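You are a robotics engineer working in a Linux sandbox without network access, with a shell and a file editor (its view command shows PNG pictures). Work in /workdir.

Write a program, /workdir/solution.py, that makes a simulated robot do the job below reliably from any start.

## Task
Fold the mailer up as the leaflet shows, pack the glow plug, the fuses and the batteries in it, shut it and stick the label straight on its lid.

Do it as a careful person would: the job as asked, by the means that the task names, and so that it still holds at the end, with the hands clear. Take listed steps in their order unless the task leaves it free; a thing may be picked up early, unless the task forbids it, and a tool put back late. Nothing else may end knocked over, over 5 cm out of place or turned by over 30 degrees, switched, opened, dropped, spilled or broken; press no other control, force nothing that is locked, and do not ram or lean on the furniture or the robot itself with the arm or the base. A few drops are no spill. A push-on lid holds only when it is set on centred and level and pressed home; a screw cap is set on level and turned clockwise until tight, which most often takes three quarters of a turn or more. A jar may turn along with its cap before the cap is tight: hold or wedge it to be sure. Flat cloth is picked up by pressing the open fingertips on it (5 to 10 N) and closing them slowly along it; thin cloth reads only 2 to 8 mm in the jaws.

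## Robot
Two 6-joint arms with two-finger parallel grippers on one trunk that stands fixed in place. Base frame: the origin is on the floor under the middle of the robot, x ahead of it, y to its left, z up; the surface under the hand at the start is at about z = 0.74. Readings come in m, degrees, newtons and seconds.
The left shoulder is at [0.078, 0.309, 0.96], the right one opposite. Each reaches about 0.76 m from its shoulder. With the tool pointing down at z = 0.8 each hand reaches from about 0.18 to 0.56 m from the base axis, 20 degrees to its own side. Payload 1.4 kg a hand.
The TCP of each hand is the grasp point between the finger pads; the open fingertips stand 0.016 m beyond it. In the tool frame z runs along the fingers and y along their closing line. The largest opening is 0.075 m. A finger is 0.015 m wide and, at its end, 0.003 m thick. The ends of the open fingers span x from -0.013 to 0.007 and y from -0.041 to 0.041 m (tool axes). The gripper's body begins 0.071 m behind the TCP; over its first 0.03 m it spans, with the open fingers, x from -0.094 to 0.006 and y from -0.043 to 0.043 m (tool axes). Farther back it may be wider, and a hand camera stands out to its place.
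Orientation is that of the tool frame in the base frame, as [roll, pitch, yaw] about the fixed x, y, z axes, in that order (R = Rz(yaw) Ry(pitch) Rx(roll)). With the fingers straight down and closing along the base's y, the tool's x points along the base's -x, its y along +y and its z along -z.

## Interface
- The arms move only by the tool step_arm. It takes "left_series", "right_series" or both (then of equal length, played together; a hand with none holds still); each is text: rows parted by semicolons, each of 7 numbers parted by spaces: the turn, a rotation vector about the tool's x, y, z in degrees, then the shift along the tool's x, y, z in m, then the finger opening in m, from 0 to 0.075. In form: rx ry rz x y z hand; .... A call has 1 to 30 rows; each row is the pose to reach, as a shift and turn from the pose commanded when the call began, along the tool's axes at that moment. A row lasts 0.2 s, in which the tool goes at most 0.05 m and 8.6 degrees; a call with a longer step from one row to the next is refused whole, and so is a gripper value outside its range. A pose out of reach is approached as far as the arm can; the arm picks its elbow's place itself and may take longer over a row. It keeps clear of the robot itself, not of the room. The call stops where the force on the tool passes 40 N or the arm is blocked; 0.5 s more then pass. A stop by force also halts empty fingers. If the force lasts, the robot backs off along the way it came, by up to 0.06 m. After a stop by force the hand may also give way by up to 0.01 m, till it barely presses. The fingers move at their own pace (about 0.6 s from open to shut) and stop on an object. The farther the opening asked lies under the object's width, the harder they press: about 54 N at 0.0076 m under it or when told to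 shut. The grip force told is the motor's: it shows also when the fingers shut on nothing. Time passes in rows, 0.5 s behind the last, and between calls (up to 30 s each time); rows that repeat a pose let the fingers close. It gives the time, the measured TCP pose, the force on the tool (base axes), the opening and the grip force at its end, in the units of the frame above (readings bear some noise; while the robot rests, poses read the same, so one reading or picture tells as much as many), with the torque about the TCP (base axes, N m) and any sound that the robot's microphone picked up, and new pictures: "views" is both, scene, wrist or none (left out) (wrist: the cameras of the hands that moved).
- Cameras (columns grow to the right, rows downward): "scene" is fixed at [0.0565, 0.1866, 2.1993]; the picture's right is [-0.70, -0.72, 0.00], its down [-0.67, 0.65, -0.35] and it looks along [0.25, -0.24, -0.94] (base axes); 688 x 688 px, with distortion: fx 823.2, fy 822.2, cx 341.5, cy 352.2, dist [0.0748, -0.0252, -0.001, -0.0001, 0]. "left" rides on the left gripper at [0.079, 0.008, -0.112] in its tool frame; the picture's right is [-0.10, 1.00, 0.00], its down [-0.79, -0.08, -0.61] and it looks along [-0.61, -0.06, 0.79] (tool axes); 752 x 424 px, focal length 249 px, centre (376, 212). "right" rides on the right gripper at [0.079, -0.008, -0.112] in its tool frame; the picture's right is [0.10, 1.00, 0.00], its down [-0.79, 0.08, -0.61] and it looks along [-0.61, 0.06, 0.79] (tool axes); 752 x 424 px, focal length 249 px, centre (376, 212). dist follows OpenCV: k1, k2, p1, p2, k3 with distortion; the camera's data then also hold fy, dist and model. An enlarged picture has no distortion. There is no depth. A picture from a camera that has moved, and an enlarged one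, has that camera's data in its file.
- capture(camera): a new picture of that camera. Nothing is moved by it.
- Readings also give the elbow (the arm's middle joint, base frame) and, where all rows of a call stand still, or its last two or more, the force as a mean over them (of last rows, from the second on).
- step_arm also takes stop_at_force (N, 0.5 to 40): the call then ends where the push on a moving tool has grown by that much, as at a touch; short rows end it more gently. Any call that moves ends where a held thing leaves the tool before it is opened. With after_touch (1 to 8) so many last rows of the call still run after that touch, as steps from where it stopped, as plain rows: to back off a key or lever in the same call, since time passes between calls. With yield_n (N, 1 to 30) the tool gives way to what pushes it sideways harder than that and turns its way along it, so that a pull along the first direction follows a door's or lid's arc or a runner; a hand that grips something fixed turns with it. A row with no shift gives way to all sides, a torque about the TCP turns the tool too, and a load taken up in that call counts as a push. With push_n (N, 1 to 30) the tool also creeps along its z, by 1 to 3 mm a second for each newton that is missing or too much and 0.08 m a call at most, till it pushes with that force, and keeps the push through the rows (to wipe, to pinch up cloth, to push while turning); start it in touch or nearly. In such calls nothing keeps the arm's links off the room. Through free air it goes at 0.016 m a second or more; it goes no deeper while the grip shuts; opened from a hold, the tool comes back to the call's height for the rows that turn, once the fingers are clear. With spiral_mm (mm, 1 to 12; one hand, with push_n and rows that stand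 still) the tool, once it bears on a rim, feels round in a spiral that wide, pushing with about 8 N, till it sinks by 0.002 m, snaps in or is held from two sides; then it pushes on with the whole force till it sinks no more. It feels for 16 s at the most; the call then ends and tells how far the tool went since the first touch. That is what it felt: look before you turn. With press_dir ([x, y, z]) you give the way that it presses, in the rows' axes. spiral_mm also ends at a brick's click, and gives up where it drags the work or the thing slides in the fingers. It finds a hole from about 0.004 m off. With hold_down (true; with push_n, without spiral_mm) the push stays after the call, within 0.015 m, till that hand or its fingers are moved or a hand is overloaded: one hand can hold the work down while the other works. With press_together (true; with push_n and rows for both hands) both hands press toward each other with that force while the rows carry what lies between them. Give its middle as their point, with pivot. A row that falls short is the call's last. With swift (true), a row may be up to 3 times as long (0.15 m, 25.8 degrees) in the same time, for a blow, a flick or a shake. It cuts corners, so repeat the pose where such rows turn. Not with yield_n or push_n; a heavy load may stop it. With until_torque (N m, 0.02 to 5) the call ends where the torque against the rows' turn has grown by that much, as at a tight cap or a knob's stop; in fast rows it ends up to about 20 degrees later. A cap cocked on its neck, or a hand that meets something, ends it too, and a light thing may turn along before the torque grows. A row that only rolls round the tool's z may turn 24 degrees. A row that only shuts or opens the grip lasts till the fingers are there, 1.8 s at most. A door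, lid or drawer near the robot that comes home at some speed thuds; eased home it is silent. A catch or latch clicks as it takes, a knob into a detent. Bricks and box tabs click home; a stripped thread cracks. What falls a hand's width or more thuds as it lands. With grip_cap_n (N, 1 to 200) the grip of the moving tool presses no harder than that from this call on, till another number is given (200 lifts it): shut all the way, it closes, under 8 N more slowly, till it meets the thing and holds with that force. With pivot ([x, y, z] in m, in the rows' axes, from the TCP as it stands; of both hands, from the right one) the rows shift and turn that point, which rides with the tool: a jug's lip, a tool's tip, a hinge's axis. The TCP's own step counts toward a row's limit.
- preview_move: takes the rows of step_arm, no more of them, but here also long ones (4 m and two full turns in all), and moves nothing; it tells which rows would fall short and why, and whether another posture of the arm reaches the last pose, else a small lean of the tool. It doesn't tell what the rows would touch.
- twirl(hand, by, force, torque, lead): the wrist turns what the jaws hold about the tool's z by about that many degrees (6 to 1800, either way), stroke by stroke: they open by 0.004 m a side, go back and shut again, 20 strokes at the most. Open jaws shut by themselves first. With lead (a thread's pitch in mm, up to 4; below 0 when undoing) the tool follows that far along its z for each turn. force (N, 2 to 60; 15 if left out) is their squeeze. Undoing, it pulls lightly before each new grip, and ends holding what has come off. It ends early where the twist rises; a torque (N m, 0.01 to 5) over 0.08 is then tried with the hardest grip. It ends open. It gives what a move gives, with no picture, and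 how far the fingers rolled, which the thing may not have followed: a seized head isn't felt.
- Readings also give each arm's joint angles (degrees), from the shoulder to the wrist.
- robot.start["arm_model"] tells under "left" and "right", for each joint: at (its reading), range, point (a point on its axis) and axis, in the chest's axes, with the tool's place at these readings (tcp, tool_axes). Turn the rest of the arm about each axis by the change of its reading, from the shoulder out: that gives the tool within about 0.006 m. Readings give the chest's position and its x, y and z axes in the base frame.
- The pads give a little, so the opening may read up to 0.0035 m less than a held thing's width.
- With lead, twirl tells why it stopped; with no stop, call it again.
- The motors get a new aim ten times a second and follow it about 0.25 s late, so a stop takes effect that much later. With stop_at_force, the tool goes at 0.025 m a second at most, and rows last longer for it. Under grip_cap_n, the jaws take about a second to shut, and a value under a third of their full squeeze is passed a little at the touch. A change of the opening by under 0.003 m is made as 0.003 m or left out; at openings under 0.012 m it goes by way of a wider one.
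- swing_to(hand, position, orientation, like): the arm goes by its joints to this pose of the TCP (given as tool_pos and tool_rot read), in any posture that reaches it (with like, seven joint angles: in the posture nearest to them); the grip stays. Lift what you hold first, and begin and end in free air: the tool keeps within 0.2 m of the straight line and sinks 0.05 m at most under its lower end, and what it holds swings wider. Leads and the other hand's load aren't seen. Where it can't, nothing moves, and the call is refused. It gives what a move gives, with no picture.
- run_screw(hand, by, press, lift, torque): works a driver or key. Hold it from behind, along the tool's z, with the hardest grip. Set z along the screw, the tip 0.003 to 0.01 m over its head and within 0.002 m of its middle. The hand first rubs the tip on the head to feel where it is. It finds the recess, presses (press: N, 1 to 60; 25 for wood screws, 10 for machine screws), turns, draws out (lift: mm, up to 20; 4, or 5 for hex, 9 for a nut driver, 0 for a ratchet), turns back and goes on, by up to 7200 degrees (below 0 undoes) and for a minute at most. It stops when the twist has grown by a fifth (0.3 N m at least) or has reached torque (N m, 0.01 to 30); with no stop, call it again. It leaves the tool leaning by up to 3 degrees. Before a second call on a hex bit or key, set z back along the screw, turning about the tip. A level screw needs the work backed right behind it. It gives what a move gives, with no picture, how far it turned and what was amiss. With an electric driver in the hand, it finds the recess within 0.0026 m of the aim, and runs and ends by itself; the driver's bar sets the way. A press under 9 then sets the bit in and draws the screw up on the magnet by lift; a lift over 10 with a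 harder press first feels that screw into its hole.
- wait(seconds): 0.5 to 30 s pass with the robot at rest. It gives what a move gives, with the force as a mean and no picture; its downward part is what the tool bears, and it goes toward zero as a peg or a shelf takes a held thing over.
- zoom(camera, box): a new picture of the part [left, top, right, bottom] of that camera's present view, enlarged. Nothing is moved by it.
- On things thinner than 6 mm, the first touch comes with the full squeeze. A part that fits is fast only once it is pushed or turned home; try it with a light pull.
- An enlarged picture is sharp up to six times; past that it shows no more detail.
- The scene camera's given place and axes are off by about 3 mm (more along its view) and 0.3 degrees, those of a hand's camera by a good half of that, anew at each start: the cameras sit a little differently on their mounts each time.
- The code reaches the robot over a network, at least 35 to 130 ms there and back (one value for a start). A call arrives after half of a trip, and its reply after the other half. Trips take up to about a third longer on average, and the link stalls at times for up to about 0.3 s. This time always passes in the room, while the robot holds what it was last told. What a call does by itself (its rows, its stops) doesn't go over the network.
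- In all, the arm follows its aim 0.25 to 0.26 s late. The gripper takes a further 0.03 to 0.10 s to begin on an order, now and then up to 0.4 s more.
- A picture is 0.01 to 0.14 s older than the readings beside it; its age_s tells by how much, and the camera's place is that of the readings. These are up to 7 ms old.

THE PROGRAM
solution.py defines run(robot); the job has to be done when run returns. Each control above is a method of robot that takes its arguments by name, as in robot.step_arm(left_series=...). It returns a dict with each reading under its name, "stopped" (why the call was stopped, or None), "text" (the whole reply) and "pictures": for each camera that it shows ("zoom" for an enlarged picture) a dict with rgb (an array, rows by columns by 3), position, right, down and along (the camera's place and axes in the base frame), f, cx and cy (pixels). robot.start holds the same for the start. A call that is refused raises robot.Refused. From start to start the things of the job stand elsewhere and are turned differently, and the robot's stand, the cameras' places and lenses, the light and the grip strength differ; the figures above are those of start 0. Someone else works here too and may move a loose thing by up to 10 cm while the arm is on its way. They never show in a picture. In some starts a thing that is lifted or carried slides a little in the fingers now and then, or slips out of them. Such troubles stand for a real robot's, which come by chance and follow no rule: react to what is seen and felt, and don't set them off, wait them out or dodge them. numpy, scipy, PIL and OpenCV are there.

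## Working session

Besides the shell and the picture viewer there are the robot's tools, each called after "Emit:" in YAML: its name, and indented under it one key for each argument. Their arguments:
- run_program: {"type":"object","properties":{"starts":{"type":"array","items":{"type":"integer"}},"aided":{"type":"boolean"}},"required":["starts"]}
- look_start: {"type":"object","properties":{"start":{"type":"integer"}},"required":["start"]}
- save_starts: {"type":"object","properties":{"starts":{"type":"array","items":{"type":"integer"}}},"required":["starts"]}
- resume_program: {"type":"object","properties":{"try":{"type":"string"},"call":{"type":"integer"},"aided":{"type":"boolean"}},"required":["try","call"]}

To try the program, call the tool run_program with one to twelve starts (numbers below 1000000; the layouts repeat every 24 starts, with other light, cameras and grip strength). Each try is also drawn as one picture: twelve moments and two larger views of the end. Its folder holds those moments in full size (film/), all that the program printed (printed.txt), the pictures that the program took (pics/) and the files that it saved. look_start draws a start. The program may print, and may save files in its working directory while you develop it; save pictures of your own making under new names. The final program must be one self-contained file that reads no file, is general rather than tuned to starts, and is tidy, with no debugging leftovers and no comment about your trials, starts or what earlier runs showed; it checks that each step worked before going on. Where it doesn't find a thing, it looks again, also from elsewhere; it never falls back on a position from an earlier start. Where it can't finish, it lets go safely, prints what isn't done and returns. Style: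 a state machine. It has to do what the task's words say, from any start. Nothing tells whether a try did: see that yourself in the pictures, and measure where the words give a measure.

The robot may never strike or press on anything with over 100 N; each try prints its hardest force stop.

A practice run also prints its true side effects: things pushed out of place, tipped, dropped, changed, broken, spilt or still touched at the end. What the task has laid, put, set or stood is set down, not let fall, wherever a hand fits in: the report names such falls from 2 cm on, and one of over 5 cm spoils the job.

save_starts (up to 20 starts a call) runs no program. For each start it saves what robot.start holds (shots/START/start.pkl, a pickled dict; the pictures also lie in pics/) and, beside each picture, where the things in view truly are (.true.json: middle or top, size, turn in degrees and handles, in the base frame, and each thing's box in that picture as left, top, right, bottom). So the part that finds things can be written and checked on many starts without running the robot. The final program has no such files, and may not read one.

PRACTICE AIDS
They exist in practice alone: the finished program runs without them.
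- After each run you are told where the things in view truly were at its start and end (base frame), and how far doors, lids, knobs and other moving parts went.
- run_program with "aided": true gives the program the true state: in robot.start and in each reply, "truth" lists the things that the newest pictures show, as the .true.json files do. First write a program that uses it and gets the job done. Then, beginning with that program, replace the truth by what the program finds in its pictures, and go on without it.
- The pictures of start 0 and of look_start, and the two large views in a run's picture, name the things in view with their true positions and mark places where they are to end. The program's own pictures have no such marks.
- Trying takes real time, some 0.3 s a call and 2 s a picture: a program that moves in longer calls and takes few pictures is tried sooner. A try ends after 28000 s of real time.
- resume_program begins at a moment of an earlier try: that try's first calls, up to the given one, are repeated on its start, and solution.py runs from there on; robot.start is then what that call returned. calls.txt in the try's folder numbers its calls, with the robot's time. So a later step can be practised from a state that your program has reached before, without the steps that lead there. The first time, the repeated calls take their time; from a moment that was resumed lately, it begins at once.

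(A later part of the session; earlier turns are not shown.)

```bash
cd /workdir; cat src/45_goods.py src/35_things.py
```

```text
# ---------------------------------------------------------------- handling the cartons and the label

GENTLE = 12     # the grip on a carton
OVERVIEW = pose([0, -25, 95], attitude(180, (180, 12), (-90, 16)))
VIEWPOINTS = [(330, 330, 180), (450, 220, 170), (430, 430, 200), (330, 120, 160), (300, 440, 130)]


def peeling(style):
    """The poses, in the label's frame, from which a hand looks at it twice, in which it takes it, and that peel it off."""
    camera, lean, tilt = style
    G = pose([0, -29, 0], attitude(camera, (0, lean), (-90, tilt)))
    looks = [shifted(G, UP * up - G[:3, 2] * back) for back, up in ((60, 25), (35, 5))]
    return looks + [shifted(G, v) for v in ([0, 0, 0], [0, 0, 15], [0, -8, 35], [0, -33, 60], [0, -53, 90])]


def laying(style):
    """The poses that lay the label on the lid, far end first."""
    return [pose([10, 44 - 71 * cos(slope), LID + 1 + 71 * sin(slope)], attitude(style[0], (0, style[1]), (-90, tilt)))
            for slope, tilt in ((49, 45), (35, 48), (20, 50), (4, 52))]


def on_label(x, y):
    return standing(attitude(180, (180, 50)), x, y, LID)


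BESIDE_LABEL = standing(leaning(25, 30, 1), 70, 0, LID)


class Packer(Worker):
    """Handles the cartons, with the left hand, and the label, with the right one. Their poses are in the base frame."""

    def __init__(self, robot):
        super().__init__(robot)
        self.load = None        # the carton in the left hand, and the pose in which it was taken

    def spot(self, thing, picture):
        """Notes where a picture just taken shows a thing, and tells whether it does."""
        C = self.mailer.camera(picture)
        T = thing.sight(picture, C)
        LOG('  spot', thing.name, picture.camera, None if T is None else (T[:3, 3], round(bearing(T[:3, 0]))))
        if T is None or not (180 < T[0, 3] < 850 and abs(T[1, 3]) < 680) or picture.camera != 'scene' and gap(C, T)[0] > 600:
            return False
        thing.T = T @ flat_pose(0, 0, 180) if thing is not self.label and thing.T is not None and T[:3, 0] @ thing.T[:3, 0] < 0 else T
        return True

    def find(self, *things):
        """Seeks things from one viewpoint after another."""
        missing = list(things)
        for viewpoint in [None] + VIEWPOINTS:
            arms = [arm for arm in self.hand.values() if any((thing is self.label) == (arm is self.right) for thing in missing)]
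            for arm in arms if viewpoint else []:
                x, y, camera = viewpoint
                self.go((arm, pose([x, y * arm.side, 230], attitude(camera * arm.side, (180, 30)))), height=120)
            for camera in ['scene'] + [arm.name for arm in arms]:
                picture = self.rig.picture(camera)
                missing = [thing for thing in missing if not self.spot(thing, picture)]
                if not missing:
                    return
        raise Trouble('the %s cannot be found' % missing[0].name)

    def close_in(self, arm, thing, T, opening, height=100):
        """Takes a hand to a pose near a thing and looks at it from there. Tells whether it lies where it was thought to."""
        before = thing.T
        self.go((arm, T), height=height)
        self.rig.play(Path(arm).grip(opening).dwell(3 if opening else 1))
        if not self.spot(thing, self.rig.picture(arm.name)):
            self.rig.play(self.up(arm, height))
            self.find(thing)
            return False
        return gap(before, thing.T)[0] < 35 and gap(before, thing.T)[1] < 15

    def dragging(self, carton, way):
        """The poses in which shut fingers can drag a carton along a way, or None."""
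        arm = self.left
        home = bearing(arm.points[0] - way[0][:3, 3])
        for lean in (15, 0, 30, 42, 54):
            for camera in (0, 50, -50, 95, -95):
                R = attitude(home + camera, (home, lean))
                poses = [standing(R, *T[:2, 3], carton.size[2]) for T in way]
                keys = [raised(poses[0], 80), *poses[::3], poses[-1], raised(poses[-1], 80)]
                if (all(arm.posture(T) is not None and shelf_distance(arm.body(T)) > 30 for T in keys)
                        and self.clearance(arm, keys, UPPER_POINTS, carton) > 14):
                    return poses
        return None

    def drag(self, carton, poses):
        """Slides a carton over the table with a fingertip that passes these poses."""
        arm, before = self.left, carton.T
        if not self.close_in(arm, carton, raised(poses[0], 75), 0):
            return
        poses = [shifted(T, (carton.T - before)[:3, 3] * [1, 1, 0]) for T in poses]
        self.land((arm, poses))
        start = arm.true_pose()
        self.haul((arm, poses), down=DRAG)
        carton.T = shifted(carton.T, (arm.true_pose() - start)[:3, 3] * [1, 1, 0])
        LOG('dragged', carton.T[:3, 3], arm.true_pose()[2, 3])
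        self.lift_off(arm)
        if not self.spot(carton, self.rig.picture(arm.name)):
            self.find(carton)

    def carton_grasp(self, carton, T):
        """The best grasp, in its own frame, on a carton that has this pose; or None if there is none."""
        arm, found = self.left, []
        fingers = np.vstack([finger_points(carton.size[1] + 22)[::3], HAND_POINTS])
        for lean in carton.leans:
            for camera in (0, 180):
                G = standing(attitude(camera, (camera, lean)), 0, 0, 4 - carton.height)
                poses = [shifted(T @ G, UP * z) for z in (0, 40, 90)]
                if all(arm.posture(step) is not None for step in poses):
                    found.append((min(self.clearance(arm, poses, fingers, carton), 14), -len(found), G))
        return max(found)[2] if found and max(found)[0] > 6 else None

    def pick(self, carton, G):
        arm, width = self.left, carton.size[1]
        if not self.close_in(arm, carton, shifted(carton.T @ G, UP * 70), width + 24):
            return
        T = carton.T @ G
        for z in (22, 0):
            self.rig.play(Path(arm).to(shifted(T, UP * z), rows=3))
            self.rig.settle(arm, shifted(T, UP * z), 2)
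        self.rig.play(Path(arm).grip(0).dwell(6), grip_cap_n=GENTLE)
        LOG('gripped', carton.name, arm.width, apply(inv(carton.T), arm.true_pose()[:3, 3]))
        if abs(arm.width - width + 1) > 5:
            raise Trouble('the %s was missed' % carton.name)
        arm.shape = np.vstack([HAND_POINTS, apply(inv(G), carton.corners)])
        self.load, carton.T = (carton, T), None

    def unload(self, T):
        """Lowers the carton in the hand the last of the way to a pose, and opens the fingers."""
        arm, (carton, _) = self.left, self.load
        self.rig.play(Path(arm).to(T, step=8).by(NO_FORCE, force=-UP * 1.5).dwell(), loaded=True)
        REP('set', arm)
        self.rig.play(Path(arm).to(arm.true_pose()).grip(carton.size[1] + 7).dwell(2))
        self.load, arm.shape = None, HAND_POINTS

    def set_in(self):
        """Sets the carton in the hand down at its place in the mailer."""
        arm, (carton, _) = self.left, self.load
        upper = np.vstack([finger_points(carton.size[1] + 6)[400:], UPPER_POINTS])

        def over(T, z):
            return shifted(T, [0, -max(0, z - 26) / 3, z])

        berths = [shifted(T, UP * (CARD + 1 - (arm.shape @ T[2, :3]).min())) for T in carton.berths()]
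        T = max(berths, key=lambda T: min(7, self.clearance(arm, [self.at(over(T, z)) for z in range(0, 81, 10)], upper)))
        self.approach(90, (arm, over(T, 80)), loaded=True)
        for z in (62, 26):
            self.rig.play(Path(arm).to(self.at(over(T, z)), step=12), loaded=True)
            self.rig.settle(arm, self.at(over(T, z)), 2.5, 2)
        self.unload(self.at(T))
        self.rig.play(Path(arm).to(self.at(over(T, 26)), step=13).to(self.at(over(T, 85))))

    def inspect(self):
        """Looks into the mailer, notes which cartons are in it, and tells the pose of the front one if it shows well."""
        self.approach(0, (self.left, OVERVIEW))
        picture = self.rig.picture('left')
        C = inv(self.mailer.M) @ self.mailer.camera(picture)
        for carton in self.cartons:
            carton.packed = carton.shows_inside(picture, C)
        T = self.cartons[0].sight(picture, pose(-UP * CARD) @ C)
        LOG('inside', [carton.packed for carton in self.cartons], None if T is None else (T[:3, 3], bearing(T[:3, 0])))
        return T

    def nudge(self, T):
        """Pushes the carton that has this pose in the mailer towards the front wall."""
        arm, x, y = self.left, np.clip(T[0, 3], -15, 15), min(T[1, 3] + 21, 22)
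        behind = standing(attitude(180, (180, 12), (-90, np.interp(y, [0, 18], [20, 28]))), x, y, CARD + 4)
        pushed = standing(attitude(180, (180, 12), (-90, 13)), x, -15, CARD + 4)
        self.rig.play(Path(arm).to(self.at(shifted(behind, [0, -14, 70]))).to(self.at(shifted(behind, UP * 28)), step=14))
        self.rig.settle(arm, self.at(shifted(behind, UP * 28)), 2)
        self.rig.play(Path(arm).to(self.at(behind), step=8).dwell().to(self.at(pushed), step=6))
        self.rig.settle(arm, self.at(pushed), 3, 2)
        REP('pushed', arm)
        self.rig.play(Path(arm).by(self.way([0, 7, 0])).by(UP * 25).to(self.at(OVERVIEW)))

    def peel(self, style):
        """Takes the label by its free end and peels it off the feeder. Tells whether it is in the fingers."""
        arm, label, poses = self.right, self.label, peeling(style)
        if not self.close_in(arm, label, label.T @ poses[0], 44, 150):
            return False
        self.rig.play(Path(arm).to(label.T @ poses[1], rows=3))
        self.spot(label, self.rig.picture(arm.name))
        G = label.T @ poses[2]
        astride = shifted(G, -5 * G[:3, 1] * np.sign(G[2, 1]))
        self.rig.play(Path(arm).to(astride, step=12))
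        self.rig.settle(arm, astride, 2)
        self.rig.play(Path(arm).to(G).grip(0).dwell(3), grip_cap_n=200)
        path = Path(arm)
        for T in poses[3:]:
            path.to(label.T @ T, step=8)
        self.rig.play(path)
        LOG('peeled', arm.width)
        picture = self.rig.picture(arm.name)
        return label.sight(picture, self.mailer.camera(picture)) is None

    def lay(self, style):
        """Lays the label in the fingers on the lid, and lets it go while the other hand holds it down."""
        arm, holder, poses = self.right, self.left, laying(style)
        self.rig.play(self.up(arm, 160))
        self.approach(0, (arm, shifted(poses[0], UP * 45)), (holder, shifted(on_label(-100, 45), UP * 60)))
        self.rig.play(Path(arm).to(self.at(shifted(poses[0], UP * 8)), rows=3))
        self.rig.settle(arm, self.at(shifted(poses[0], UP * 8)))
        for T in poses:
            self.rig.play(Path(arm).to(self.at(T), step=6))
        REP('laid', arm)
        self.rig.play(Path(holder).to(self.at(shifted(on_label(8, 34), UP * 25))))
        self.hold(holder, on_label(8, 34), 6)
        across = arm.true_pose()[:3, 1]
        path = Path(arm).grip(16).by(8 * across * np.sign(across[2]), rows=2).dwell(2)
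        self.rig.play(path.by(self.way([0, -30, 0]), step=6).by(self.way([30, -20, 40])))

    def smooth(self):
        """Strokes the label down from end to end, while the other hand holds the mailer."""
        arm, holder = self.left, self.right
        self.rig.play(self.up(arm, 85))
        self.approach(85, (arm, on_label(10, 38)), (holder, BESIDE_LABEL))
        self.hold(holder, BESIDE_LABEL, 16)
        self.hold(arm, on_label(10, 40), 7)
        self.rig.play(Path(arm).to(self.at(on_label(10, -38)), self.way([0, -6, -6]), step=10))
        REP('wiped', arm)
        self.withdraw(120, arm, holder)

    def label_on_lid(self):
        """The label's pose in the mailer's frame as the cameras show it on the lid, or None."""
        for camera in HANDS + ('scene',):
            picture = self.rig.picture(camera)
            T = Label(LID, on_feeder=False).sight(picture, inv(self.mailer.M) @ self.mailer.camera(picture))
            LOG('  on lid', camera, None if T is None else (T[:3, 3], bearing(T[:3, 0])))
            if T is not None and np.linalg.norm(T[:2, 3]) < 90:
                return T
        return None


# ---------------------------------------------------------------- the cartons and the label

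class Thing:
    """A block of known size and colour that lies level. T is the pose of its middle, or None while it is not found."""

    def __init__(self, name, size, height, tint=None):
        self.name, self.size, self.height, self.tint = name, np.array(size, float), height, tint
        self.corners = np.array([(x, y, z) for x in (-1, 1) for y in (-1, 1) for z in (-1, 1)]) * self.size / 2
        self.T = None

    def mask(self, picture):
        """The pixels that have its colour, and the white print among them."""
        table = (picture.light > 4.2) & (picture.warmth < picture.card_warmth)
        tint = picture.log[..., ::2] - picture.log[..., 1:2]
        tint = tint - np.median(tint[table], 0)
        share = tint @ unit(self.tint)
        share = share * (share > 0.9 * np.linalg.norm(tint, axis=2)) / np.linalg.norm(self.tint)
        core = cv2.morphologyEx((share > 0.45).astype(np.uint8), cv2.MORPH_OPEN, np.ones((2, 2), np.uint8))
        near = cv2.dilate(core, cv2.getStructuringElement(cv2.MORPH_ELLIPSE, (23, 23))) > 0
        bright = picture.light > np.median(picture.light[table]) + 0.28
        return (core > 0) | near & (bright | (share > 0.3) & (picture.light > np.median(picture.light[table]) - 0.1))

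    def plausible(self, picture, C, T):
        return True

    def distance(self, X, T=None):
        """How far points lie from it, or would if it had this pose."""
        return np.linalg.norm(np.maximum(abs(apply(inv(self.T if T is None else T), X)) - self.size / 2, 0), axis=-1)

    def outline(self, picture, C, T):
        U = picture.pixels(apply(T, self.corners), C)
        return U[cv2.convexHull(U.astype(np.float32), returnPoints=False).ravel()]

    def blobs(self, picture, C):
        """For each patch of about the right size: its place, its rim and the pixels to a millimetre there."""
        mask = cv2.morphologyEx(self.mask(picture).astype(np.uint8), cv2.MORPH_CLOSE, np.ones((7, 7), np.uint8))
        for rim in cv2.findContours(mask, cv2.RETR_EXTERNAL, cv2.CHAIN_APPROX_NONE)[0]:
            ray = C[:3, :3] @ np.r_[(rim[:, 0].mean(0) - picture.centre) / picture.focal, 1]
            depth = (self.height - C[2, 3]) / min(ray[2], -1e-3)
            if len(rim) > 20 and 0 < depth < 2500:
                T = pose(C[:3, 3] + depth * ray)
                if 0.3 < cv2.contourArea(rim) / cv2.contourArea(self.outline(picture, C, T).astype(np.float32)) < 2.5:
                    yield T[:3, 3], rim[:, 0].astype(float), picture.focal[0] / depth

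    def sight(self, picture, C):
        """Its pose in a picture taken from the camera pose C, or None."""
        found = []
        for place, rim, scale in self.blobs(picture, C):
            tolerance = 1 + scale

            def placed(x):
                return pose(place + x[:3], turn(UP * x[3]))

            def misses(x):
                return (outside(self.outline(picture, C, placed(x)), rim) + 0.5) / tolerance

            for yaw in range(0, 360, 60):
                x = np.array([0, 0, 0, yaw], float)
                for width in (8, 8, 4, 4, 2, 2, 1, 1, 1):
                    J, r = slope(misses, x), misses(x)
                    weighted = J.T / (1 + (r / width) ** 2) ** 2
                    x -= np.linalg.solve(weighted @ J + np.diag([0.01, 0.01, 0.3, 0.01]), weighted @ r + [0, 0, 0.3 * x[2], 0])
                T = placed(x)
                outline = self.outline(picture, C, T)
                marks = np.vstack([np.linspace(a, b, 2 + int(np.linalg.norm(b - a)))
                                   for a, b in zip(outline, np.roll(outline, -1, 0))])
                share = (cKDTree(rim).query(marks)[0] < tolerance + 0.5).mean()
                if share > 0.7 and abs(x[2]) < 0.06 * abs(C[2, 3] - self.height) + 5 and self.plausible(picture, C, T):
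                    found.append((share, T))
        self.share = max([f[0] for f in found], default=0)
        return max(found, key=lambda entry: entry[0])[1] if found else None


class Label(Thing):
    """The label. On its feeder, its y points from its free end into the feeder."""

    def __init__(self, height=75, on_feeder=True):
        super().__init__('label', (62, 84, 0.2), height)
        self.on_feeder = on_feeder

    def distance(self, X, T=None):
        """How far points lie from the feeder, with the label on it."""
        return np.linalg.norm(np.maximum(abs(apply(inv(self.T), X) - [0, 30, -37]) - [61, 72, 38], 0), axis=-1)

    def mask(self, picture):
        return picture.light > np.percentile(picture.light, 99.8) - 0.3

    def plausible(self, picture, C, T):
        """The dark feeder lies round its far end, and the lighter table beyond its free end."""
        if not self.on_feeder:
            return True
        spots = np.array([(x, y, 0) for x in (-42, -20, 0, 20, 42) for y in (10, 30, 55, 80) if y > 50 or abs(x) > 40])
        far, near = (picture.sample(picture.light, picture.pixels(apply(T, spots * way), C)) for way in (1, -1))
        dark, warmth = np.percentile(far, 75), picture.sample(picture.warmth, picture.pixels(apply(T, spots), C))
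        return np.median(warmth) < picture.card_warmth and dark < np.percentile(picture.light, 99.8) - 0.9 and dark < np.percentile(near, 75) - 0.2


class Carton(Thing):
    """One of the goods. It is set down at x in the mailer: along the front wall, or behind that and across."""

    def __init__(self, name, size, tint, x, in_front):
        super().__init__(name, size, size[2] / 2, tint)
        self.x, self.in_front, self.packed = x, in_front, False
        self.leans = (12, 25, 0) if in_front else (40, 30, 22)

    def rim(self):
        """Points round it, where it lies."""
        corners = apply(self.T, self.corners[[0, 2, 6, 4, 0]] * [1, 1, 0])
        return np.vstack([np.linspace(a, b, 8) for a, b in zip(corners, corners[1:])])

    def shows_inside(self, picture, C):
        """Tells whether a camera above the mailer, with this pose in the mailer's frame, sees it between the walls."""
        solid = cv2.morphologyEx(self.mask(picture).astype(np.uint8), cv2.MORPH_OPEN, np.ones((7, 7), np.uint8))
        rays = np.c_[(np.argwhere(solid)[:, ::-1] - picture.centre) / picture.focal, np.ones(solid.sum())] @ C[:3, :3].T
        depth = (2 * self.height - C[2, 3]) / np.minimum(rays[:, 2], -1e-3)
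        inside = outside(OUTLINE['base'], C[:3, 3] + depth[:, None] * rays) < -4
        return ((depth[inside] / picture.focal[0]) ** 2).sum() > 0.2 * self.size[0] * self.size[1]

    def berths(self):
        """The hand's poses in which it can be set down, leaning away from the lid."""
        if self.in_front:
            return [pose([self.x, y, 0], attitude(180, (180, 12), (-90, roll))) for y, roll in ((-5, 13), (1, 18), (7, 23))]
        return [pose([self.x, y, 0], attitude(-90, (-90, lean))) for y, lean in ((16, 41), (12, 40), (8, 38))]


def goods():
    return [Carton('glow plug', (100, 22, 19), (-0.72, -0.47), 0, True),
            Carton('fuses', (60, 40, 16), (1.08, -0.04), -28, False),
            Carton('batteries', (50, 36, 16), (-0.5, 0.58), 29, False)]
```

```bash
cd /workdir; cat src/30_vision.py src/20_model.py
```

```text
# ---------------------------------------------------------------- pictures

class Picture:
    """One picture with its camera's data, and the colour measures that tell card from the rest."""

    def __init__(self, data, camera):
        self.camera = camera
        self.rgb = np.asarray(data['rgb'])
        self.size = np.array(self.rgb.shape[1::-1])
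        self.focal = np.array([data['f'], data.get('fy', data['f'])])
        self.centre = np.array([data['cx'], data['cy']]) - 0.5
        self.distortion = data.get('dist')
        self.pose = pose(np.array(data['position']) * 1000 - UP * TABLE_Z,
                         rigid([data['right'], data['down'], data['along']]))
        self.log = np.log(cv2.GaussianBlur(self.rgb.astype(np.float32), (0, 0), 0.8) + 10)
        self.light = self.log.mean(2)
        self.warmth = self.log[..., 0] - self.log[..., 2]
        counts, edges = np.histogram(self.warmth[self.light > 4.2], np.arange(-0.4, 0.4, 0.02))
        self.card_warmth = edges[counts.argmax()] + 0.25
        self.dark = 3.8 if camera == 'scene' else np.median(self.light[300:380, 320:430]) + 0.35

    def pixels(self, X, C):
        """Where points appear to a camera whose pose, in the points' frame, is C."""
        Y = (X - C[:3, 3]) @ C[:3, :3]
        x = Y[..., :2] / np.maximum(Y[..., 2:], 1)
        if self.distortion is not None:
            k1, k2, p1, p2, k3 = self.distortion
            r, a, b = np.minimum((x * x).sum(-1, keepdims=True), 1), x[..., :1], x[..., 1:]
            x = x * (1 + k1 * r + k2 * r ** 2 + k3 * r ** 3) + np.concatenate(
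                [2 * p1 * a * b + p2 * (r + 2 * a * a), p1 * (r + 2 * b * b) + 2 * p2 * a * b], -1)
        return x * self.focal + self.centre

    def is_card(self):
        green = (self.log[..., 0] - self.log[..., 1]) / np.maximum(self.warmth, 0.01)
        return (self.warmth > self.card_warmth) & (self.warmth < self.card_warmth + 0.75) & (green < 0.6) & (self.light > 3.8)

    def shows(self, U, border=3):
        return ((U > border) & (U < self.size - 1 - border)).all(-1)

    @staticmethod
    def sample(layer, U):
        return map_coordinates(layer, [U[..., 1], U[..., 0]], order=1, mode='nearest')


def edge_places(angles, chosen, faces):
    """Edge samples in the mailer's frame, on the given faces of the card, and their panels' axes."""
    frames = panel_frames(angles)
    F = np.array([frames[name] for name in PANELS])[EDGE_PANEL[chosen]]
    local = EDGE_POINT[chosen] + np.outer(faces, UP * HALF)
    return np.einsum('nij,nj->ni', F[:, :3, :3], local) + F[:, :3, 3], F[:, :3, :3]


def edges_in_view(picture, C, angles):
    """The edge samples a camera sees: number, face, pixel, outward normal, and whether no card lies behind."""
    eye, frames = C[:3, 3], panel_frames(angles)
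    X, R = edge_places(angles, slice(None), np.zeros(len(EDGE_PANEL)))
    distance = np.linalg.norm(eye - X, axis=1)
    facing = ((eye - X) * R[:, :, 2]).sum(1) / distance
    faces = np.sign(facing)
    X = X + faces[:, None] * HALF * R[:, :, 2]
    U = picture.pixels(X, C)
    along = picture.pixels(X + np.einsum('nij,nj->ni', R, EDGE_TANGENT), C) - U
    out = picture.pixels(X + np.einsum('nij,nj->ni', R, EDGE_OUT), C) - U
    length = np.linalg.norm(along, axis=1) + 1e-9
    N = np.c_[along[:, 1], -along[:, 0]] / length[:, None]
    N *= np.sign((N * out).sum(1))[:, None]
    folded = np.array([abs(angles.get(name, 0)) > 35 for name in PANELS])[EDGE_PANEL]
    seen = np.flatnonzero(((X - eye) @ C[:3, 2] > 25) & picture.shows(U) & (abs(facing) > 0.08)
                          & (length * distance > 0.25 * picture.focal[0]) & (folded | ~EDGE_IS_CREASE))
    seen = seen[(1 - card_met(frames, eye, X[seen], EDGE_PANEL[seen])[0]) * distance[seen] < 1.5]
    beyond = X[seen] + (N[seen] @ C[:3, :2].T) * (3.5 + distance[seen, None] / picture.focal[0])
    return seen, faces[seen], U[seen], N[seen], card_met(frames, eye, beyond)[1] < 0


def edge_candidates(picture, U, N, rim, reach):
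    """Along each normal: where edges lie, how strong they are, and whether a hand hides the place."""
    s = np.arange(-reach - 1.5, reach + 1.6, 0.5)
    line = U[:, None] + s[None, :, None] * N[:, None]
    warmth, light = picture.sample(picture.warmth, line), picture.sample(picture.light, line)
    card = (warmth > picture.card_warmth) & (light > 3.4)
    rim_step = (warmth[:, :-4] - warmth[:, 4:]) * card[:, :-4]
    inner_step = 2 * abs(light[:, :-4] - light[:, 4:]) * card[:, :-4]
    step = np.where(rim[:, None], rim_step, inner_step)
    before, middle, after = step[:, :-2], step[:, 1:-1], step[:, 2:]
    peak = (middle >= before) & (middle > after) & (middle > 0.12)
    place = s[3:-3] + 0.25 * (before - after) / np.minimum(before - 2 * middle + after, -1e-6)
    hidden = ((light < picture.dark) & ~card)[:, abs(s) < 4].any(1)
    return np.where(peak, place, 0), peak * np.minimum(middle / 0.25, 1), hidden


class View:
    """A picture and the pose that its camera is thought to have in the mailer's frame."""

    def __init__(self, picture, C):
        self.picture, self.C = picture, C
        self.pivot = np.zeros(3) if picture.camera == 'scene' else C[:3, 3] + 150 * C[:3, 2]

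    def nudged(self, x):
        R = turn(x[3:6])
        return pose(self.pivot + R @ (self.C[:3, 3] - self.pivot) + x[:3], R @ self.C[:3, :3])

    def nudge_to(self, C):
        D = C @ inv(self.C)
        return np.r_[apply(D, self.pivot) - self.pivot, turn_of(D[:3, :3])]


class EdgeFit:
    """Fits the cameras' poses in the mailer's frame, and the loose creases' angles, to the edges in pictures."""

    def __init__(self, views, spread, angles, loose, nudges, reaches):
        self.views, self.first_angles, self.loose, self.n = views, angles, dict(loose), len(spread)
        self.x = np.r_[nudges, np.zeros(len(loose))]
        self.prior = np.diag(np.r_[np.zeros(self.n), [1 / loose[name] ** 2 for name in self.loose]])
        self.prior[:self.n, :self.n] = np.linalg.inv(spread)
        for reach in reaches:
            self.improve(reach)
        self.angles = self.angles_at(self.x[self.n:])
        self.merit = self.matched - self.missed - self.x @ self.prior @ self.x

    def angles_at(self, changes):
        return {**self.first_angles, **{name: self.first_angles[name] + c for name, c in zip(self.loose, changes)}}

    def evidence(self, number, reach):
        """For the edges in one view: their Jacobian, which are rims, and what the picture has near them."""
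        view, columns = self.views[number], np.r_[6 * number:6 * number + 6, self.n:len(self.x)]
        x = self.x[columns]
        edges = edges_in_view(view.picture, view.nudged(x), self.angles_at(x[6:]))
        seen, faces, U, N, rim = [part[edges[-1] | (reach <= 12)] for part in edges]

        def offsets(x):
            X = edge_places(self.angles_at(x[6:]), seen, faces)[0]
            return ((view.picture.pixels(X, view.nudged(x)) - U) * N).sum(1)

        J = np.zeros((len(seen), len(self.x)))
        J[:, columns] = slope(offsets, x)
        return (J, rim, *edge_candidates(view.picture, U, N, rim, reach), EDGE_PANEL[seen], U, np.full(len(U), number))

    def improve(self, reach):
        parts = zip(*[self.evidence(number, reach) for number in range(len(self.views))])
        J, rim, place, strength, hidden, panel, U, number = map(np.concatenate, parts)
        change, each = np.zeros(len(self.x)), np.arange(len(J))
        for scale in reach * np.array([0.7, 0.5, 0.4, 0.3, 0.3]):
            score = strength / (1 + ((place - (J @ change)[:, None]) / scale) ** 2) ** 2
            best = score.argmax(1)
            weight = score[each, best] * np.where(rim, 1, 0.5) / (4 * scale ** 2 + 1)
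            H = J.T @ (J * weight[:, None]) + self.prior
            change = np.linalg.solve(H, J.T @ (weight * place[each, best]) - self.prior @ self.x)
        self.x = self.x + change
        self.covariance = np.linalg.inv(H)
        good = (strength[each, best] > 0) & (abs(place[each, best] - J @ change) < 1.5)
        bad = ~good & ~hidden & rim
        self.matched, self.missed = int(good.sum()), int(bad.sum())
        self.astray = [name for n, name in enumerate(PANELS) if bad[panel == n].sum() > 10 + (good & rim)[panel == n].sum()]
        self.marks = U, good, rim, hidden, number


# ---------------------------------------------------------------- what is known

UNSURE = 10     # a crease's doubt from which on any angle is tried for it


def shapes(name):
    """The angles that are worth trying for a crease, and for a side's three creases together."""
    side, _, part = name.partition(' ')
    if part == 'outer':
        return [{side + ' outer': outer, side + ' top': top, side + ' inner': inner} for outer, top, inner in
                ((0, 14, 0), (18, 16, 4), (35, 20, 8), (52, 22, 10), (52, 38, 40), (55, 48, 62), (72, 45, 50), (90, 50, 50), (90, 84, 96))]
    return [] if part in ('top', 'inner') else [{name: angle} for angle in range(0, 111, 10)]


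class Tracker:
    """A Kalman filter on the arms' joint offsets, the cameras' mounts and the mailer's place; and its creases."""

    OFFSETS = {'left': slice(0, 6), 'right': slice(9, 15)}
    MOUNTS = {'left': slice(6, 9), 'right': slice(15, 18)}
    SCENE, PLACE = slice(18, 24), slice(24, 27)
    MEANS = {'left': slice(27, 33), 'right': slice(33, 39)}     # about these the offsets vary with the posture
    VARIATION = 0.9
    UNMODELLED = np.array([1.0, 1.0, 1.0, 0.25, 0.25, 0.25])
    SURPRISE = np.diag(([1.0] * 6 + [0] * 3) * 2 + [0] * 6 + [6, 6, 2] + [0] * 12) ** 2

    def __init__(self, rig):
        self.rig = rig
        self.x = np.zeros(39)
        self.P = np.diag(([0] * 6 + [1.2] * 3) * 2 + [3, 3, 5, 0.3, 0.3, 0.3, 100, 100, 30] + [1.2, 1.2, 1.5, 2, 2, 2] * 2) ** 2
        for name in HANDS:
            self.drift(name, 0)
        self.angles = {name: 0.0 for name in PANELS[1:]}
        self.doubt = {name: 0.0 for name in PANELS[1:]}
        self.fixed = set()      # the creases that are locked
        self.postures = {name: arm.angles for name, arm in rig.arms.items()}

    @property
    def M(self):
        return flat_pose(*self.x[self.PLACE])

    def place(self, x, y, yaw, shift=10, twist=3):
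        """The mailer is now about here."""
        self.x[self.PLACE] = x, y, yaw
        self.P[self.PLACE, :] = self.P[:, self.PLACE] = 0
        self.disturb(shift, twist)

    def follow(self, spot, place, twist):
        """A spot of the mailer has been taken to this place, and the mailer turned by this much."""
        yaw = self.x[self.PLACE][2] + twist
        self.place(*(place - turn(UP * yaw) @ spot)[:2], yaw)

    def disturb(self, shift, twist):
        self.P[self.PLACE, self.PLACE] += np.diag([shift, shift, twist]) ** 2

    def drift(self, name, kept):
        """An arm has moved: its offsets keep only this share of their difference from their means."""
        joints, F = self.OFFSETS[name], np.eye(len(self.x))
        F[joints, joints], F[joints, self.MEANS[name]] = np.eye(6) * kept, np.eye(6) * (1 - kept)
        self.x, self.P = F @ self.x, F @ self.P @ F.T
        self.P[joints, joints] += np.eye(6) * (1 - kept ** 2) * self.VARIATION ** 2

    def camera(self, picture, x=None):
        """The true pose of the camera that has just taken this picture."""
        x = self.x if x is None else x
        if picture.camera == 'scene':
            error = x[self.SCENE]
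            return picture.pose @ pose(error[:3], turn(error[3:]))
        arm = self.rig.arms[picture.camera]
        mount = inv(arm.forward(arm.angles)) @ picture.pose
        return arm.true_pose(x[self.OFFSETS[arm.name]]) @ mount @ pose(x[self.MOUNTS[arm.name]])

    def search(self, picture, middle, span, twist):
        """The place (x, y, yaw) within these bounds at which the mailer's shape covers the most card."""
        C = self.camera(picture)
        frames = panel_frames(self.angles)
        X, R = edge_places(self.angles, slice(None, None, 5), np.zeros(len(EDGE_PANEL[::5])))
        out = np.einsum('nij,nj->ni', R, EDGE_OUT[::5])
        bare = card_met(frames, apply(inv(self.M), C[:3, 3]), X + 12 * out)[1] < 0
        points = np.vstack([X - 12 * out, (X + 12 * out)[bare]])
        weights = np.r_[np.ones(len(X)), -np.ones(bare.sum())]
        card = np.where(picture.is_card(), 1, -0.4).astype(np.float32)

        def best(middle, span, twist, step):
            blur = 0.4 * step * picture.focal[0] / np.linalg.norm(C[:3, 3] - [*middle[:2], 0])
            layer = cv2.copyMakeBorder(cv2.GaussianBlur(card, (0, 0), blur), 1, 1, 1, 1, cv2.BORDER_CONSTANT, 0)
            steps = np.arange(-span, span + 1, step)
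            places = np.array([(middle[0] + x, middle[1] + y, 0) for x in steps for y in steps])
            found = []
            for yaw in middle[2] + np.arange(-twist, twist + 1, step / 2):
                U = picture.pixels(places[:, None] + points @ turn(UP * yaw).T, C)
                U = np.clip(U + 1.5, 0, picture.size + 1).astype(int)
                scores = layer[U[..., 1], U[..., 0]] @ weights
                found.append((scores.max(), *places[scores.argmax(), :2], yaw))
            return sorted(found, reverse=True)

        return max(best(rough[1:], 18, 9, 6)[0] for rough in best(middle, span, twist, 20)[:5])[1:]

    def expect(self, angles, doubt):
        """These creases have been bent, to about these angles."""
        for name in set(angles) - self.fixed:
            self.angles[name], self.doubt[name] = angles[name], max(doubt, self.doubt[name])

    def know(self, angles, doubt):
        """These creases are held at these angles; without any doubt, for good."""
        self.angles.update(angles)
        self.doubt.update(dict.fromkeys(angles, doubt))
        self.fixed.update(angles if doubt == 0 else ())

    def fit(self, pictures):
        """The best fit of the mailer to pictures, near where it is thought to be, and the filter's state after it."""
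        def relative(picture, x):
            return inv(flat_pose(*x[self.PLACE])) @ self.camera(picture, x)

        views = [View(picture, relative(picture, self.x)) for picture in pictures]
        J = slope(lambda x: np.concatenate([view.nudge_to(relative(view.picture, x)) for view in views]), self.x)
        loose = {name: max(doubt, 3) for name, doubt in self.doubt.items()
                 if name not in self.fixed and (doubt > 1.5 or abs(self.angles[name]) > 8)}
        guesses = []
        for P, reaches, odds in ((self.P, [12], 15), (self.P + self.SURPRISE, [30, 20, 12], 0), (self.P + self.SURPRISE, [12], 0)):
            spread = J @ P @ J.T + np.diag(np.tile(self.UNMODELLED, len(views)) ** 2)
            fit = EdgeFit(views, spread, self.angles, loose, np.zeros(len(J)), reaches + [8, 5, 3, 3])
            guesses.append((fit.merit + odds, fit, P, spread))
        _, fit, P, spread = max(guesses, key=lambda guess: guess[0])
        for name in PANELS[1:]:
            if name in loose and (loose[name] >= UNSURE or name in fit.astray and fit.matched > fit.missed):
                for shape in shapes(name):
                    if max(abs(angle - fit.angles[crease]) for crease, angle in shape.items()) > 5:
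                        loose.update({crease: max(6, loose.get(crease, 0)) for crease in shape})
                        other = EdgeFit(views, spread, {**fit.angles, **shape}, loose, fit.x[:fit.n], [8, 8, 5, 3, 3])
                        fit = other if other.merit > fit.merit + 8 and other.matched > fit.matched + 4 else fit
        gain = P @ J.T @ np.linalg.inv(spread)
        return fit, self.x + gain @ fit.x[:fit.n], P - gain @ (spread - fit.covariance[:fit.n, :fit.n]) @ gain.T

    def observe(self, *pictures):
        """Fits the mailer to pictures just taken, seeks it if it is not where it was, and tells whether it was found."""
        for name in [picture.camera for picture in pictures if picture.camera in HANDS]:
            now = self.rig.arms[name].angles
            moved, self.postures[name] = abs(now - self.postures[name]), now
            self.drift(name, 1 / np.hypot(1, 0.11 + 0.014 * moved + 0.009 * moved.max()))
        known = self.x.copy(), self.P.copy()
        fit, x, P = self.fit(pictures)
        for camera in ('scene',) + HANDS:
            if fit.missed > 0.25 * fit.matched:
                self.place(*self.search(self.rig.picture(camera), known[0][self.PLACE], 120, 90), 8, 3)
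                other = self.fit(pictures)
                fit, x, P = other if other[0].merit > fit.merit + 30 else (fit, x, P)
        self.last_fit = fit
        if fit.matched < 50 or fit.missed > 0.45 * fit.matched:
            self.x, self.P = known
            return False
        self.x, self.P = x, P
        self.angles.update(fit.angles)
        for (name, doubt), variance in zip(fit.loose.items(), fit.covariance.diagonal()[fit.n:]):
            self.doubt[name] = min(doubt, 3 * variance ** 0.5 + 0.2 * doubt)
        for name, arm in self.rig.arms.items():
            change = self.x[self.OFFSETS[name]] - arm.offset
            arm.offset, arm.aim = arm.offset + change, arm.aim + change
        return True

# ---------------------------------------------------------------- the mailer's shape

HALF = 1.4      # half the thickness of the card


def quarter(x, y, r, first):
    return [(x + r * cos(a), y + r * sin(a)) for a in first + np.linspace(0, 90, 5)]


def cut_pattern():
    """For each panel: its parent, a point on its crease, the way away from the crease, and its outline."""
    flap = [(-77.7, 224.3), (77.7, 224.3)] + quarter(55.7, 255, 22, 0) + quarter(-55.7, 255, 22, 90)
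    ear = [(90, 60), (138.5, 60), (142.5, 64), (142.5, 97), (118, 111), (90, 113)]
    wing = [(82, 117), (95, 120.3), (105, 127.3), (115, 139), (131.5, 163.5), (131.5, 201), (82, 218)]
    inner = [(158, -54), (214.7, -51), (214.7, 51), (158, 54)]
    panels = {'base': (None, (0, 0), (0, 1), rectangle(-93.2, 93.2, -56.6, 56.6)),
              'front': ('base', (0, -56.6), (0, -1), rectangle(-90, 90, -114.8, -56.6)),
              'back': ('base', (0, 56.6), (0, 1), rectangle(-90, 90, 56.6, 114.8)),
              'lid': ('back', (0, 114.8), (0, 1), rectangle(-82, 82, 114.8, 224.3)),
              'flap': ('lid', (0, 224.3), (0, 1), flap)}
    for s, side in ((1, 'right '), (-1, 'left ')):
        def mirrored(outline, t=1):
            return (np.array(outline) * (s, t))[::s * t]
        panels[side + 'front ear'] = ('front', (s * 90, 0), (s, 0), mirrored(ear, -1))
        panels[side + 'back ear'] = ('back', (s * 90, 0), (s, 0), mirrored(ear))
        panels[side + 'outer'] = ('base', (s * 93.2, 0), (s, 0), mirrored(rectangle(93.2, 151.2, -58.2, 58.2)))
        panels[side + 'top'] = (side + 'outer', (s * 151.2, 0), (s, 0), mirrored(rectangle(151.2, 158, -55, 55)))
        panels[side + 'inner'] = (side + 'top', (s * 158, 0), (s, 0), mirrored(inner))
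        panels[side + 'wing'] = ('lid', (s * 82, 0), (s, 0), mirrored(wing))
    return ({n: p[0] for n, p in panels.items()}, {n: np.r_[p[1], 0.0] for n, p in panels.items()},
            {n: np.r_[p[2], 0.0] for n, p in panels.items()}, {n: np.array(p[3], float) for n, p in panels.items()})


PARENT, CREASE, AWAY, OUTLINE = cut_pattern()
PANELS = list(PARENT)
SLOTS = [rectangle(x - 2.2, x + 2.2, y - 12, y + 12) for x in (-86.2, 86.2) for y in (-30, 30)]


def panel_frames(angles):
    """Where each panel's flat coordinates lie in the mailer's frame at these crease angles."""
    frames = {'base': pose(UP * HALF)}
    for name in PANELS[1:]:
        away = AWAY[name]
        R = turn(np.array([away[1], -away[0], 0]) * angles[name])
        frames[name] = frames[PARENT[name]] @ pose(CREASE[name] - R @ CREASE[name], R)
    return frames


def edge_samples(spacing=4):
    """Points along all cut edges and creases: panel number, place, tangent, outward normal, is a crease."""
    samples = []
    loops = [(name, OUTLINE[name], 1) for name in PANELS] + [('base', slot, -1) for slot in SLOTS]
    for name, outline, sign in loops:
        joined = [other for other in PANELS if PARENT[other] == name or PARENT[name] == other]
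        for a, b in zip(outline, np.roll(outline, -1, 0)):
            along = unit(b - a)
            out = sign * np.array([along[1], -along[0]])
            n = max(1, int(np.linalg.norm(b - a) / spacing))
            for p in a + np.outer((np.arange(n) + 0.5) / n, b - a):
                notch = name == 'front' and abs(p[0]) < 12 and p[1] < -114
                tab = name.endswith('inner') and abs(p[0]) > 214 and 18 < abs(p[1]) < 42
                beyond = [other for other in joined if outside(OUTLINE[other], p + out / 2) < 0]
                if not notch and beyond in ([], [PARENT[name]]):
                    samples.append([PANELS.index(name), *(p + out * 3 * tab), 0, *along, 0, *out, 0, len(beyond)])
    samples = np.array(samples)
    return samples[:, 0].astype(int), samples[:, 1:4], samples[:, 4:7], samples[:, 7:10], samples[:, 10] > 0


EDGE_PANEL, EDGE_POINT, EDGE_TANGENT, EDGE_OUT, EDGE_IS_CREASE = edge_samples()


def card_met(frames, eye, X, skip=None):
    """For rays from the eye through points X: how far along (1 at X) each first meets card, and which panel."""
    depth, which = np.full(len(X), np.inf), np.full(len(X), -1)
    for i, name in enumerate(PANELS):
        back = inv(frames[name])
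        origin = apply(back, eye)
        rays = apply(back, X) - origin
        t = (np.sign(origin[2]) * HALF - origin[2]) / np.where(abs(rays[:, 2]) < 1e-9, 1e-9, rays[:, 2])
        spot = origin + t[:, None] * rays
        met = (t > 0) & (t < depth) & (outside(OUTLINE[name], spot) < 0)
        if name == 'base':
            met &= outside(SLOTS[-1], abs(spot)) > 0
        if skip is not None:
            met &= skip != i
        depth[met], which[met] = t[met], i
    return depth, which



def card_distance(angles, X):
    """How near points in the mailer's frame come to the card."""
    nearest = np.inf
    for name, F in panel_frames(angles).items():
        Y = apply(inv(F), X)
        Y = Y[abs(Y[:, 2]) < 40]
        nearest = min(nearest, np.hypot(np.maximum(outside(OUTLINE[name], Y), 0), Y[:, 2]).min(initial=40))
    return nearest
```

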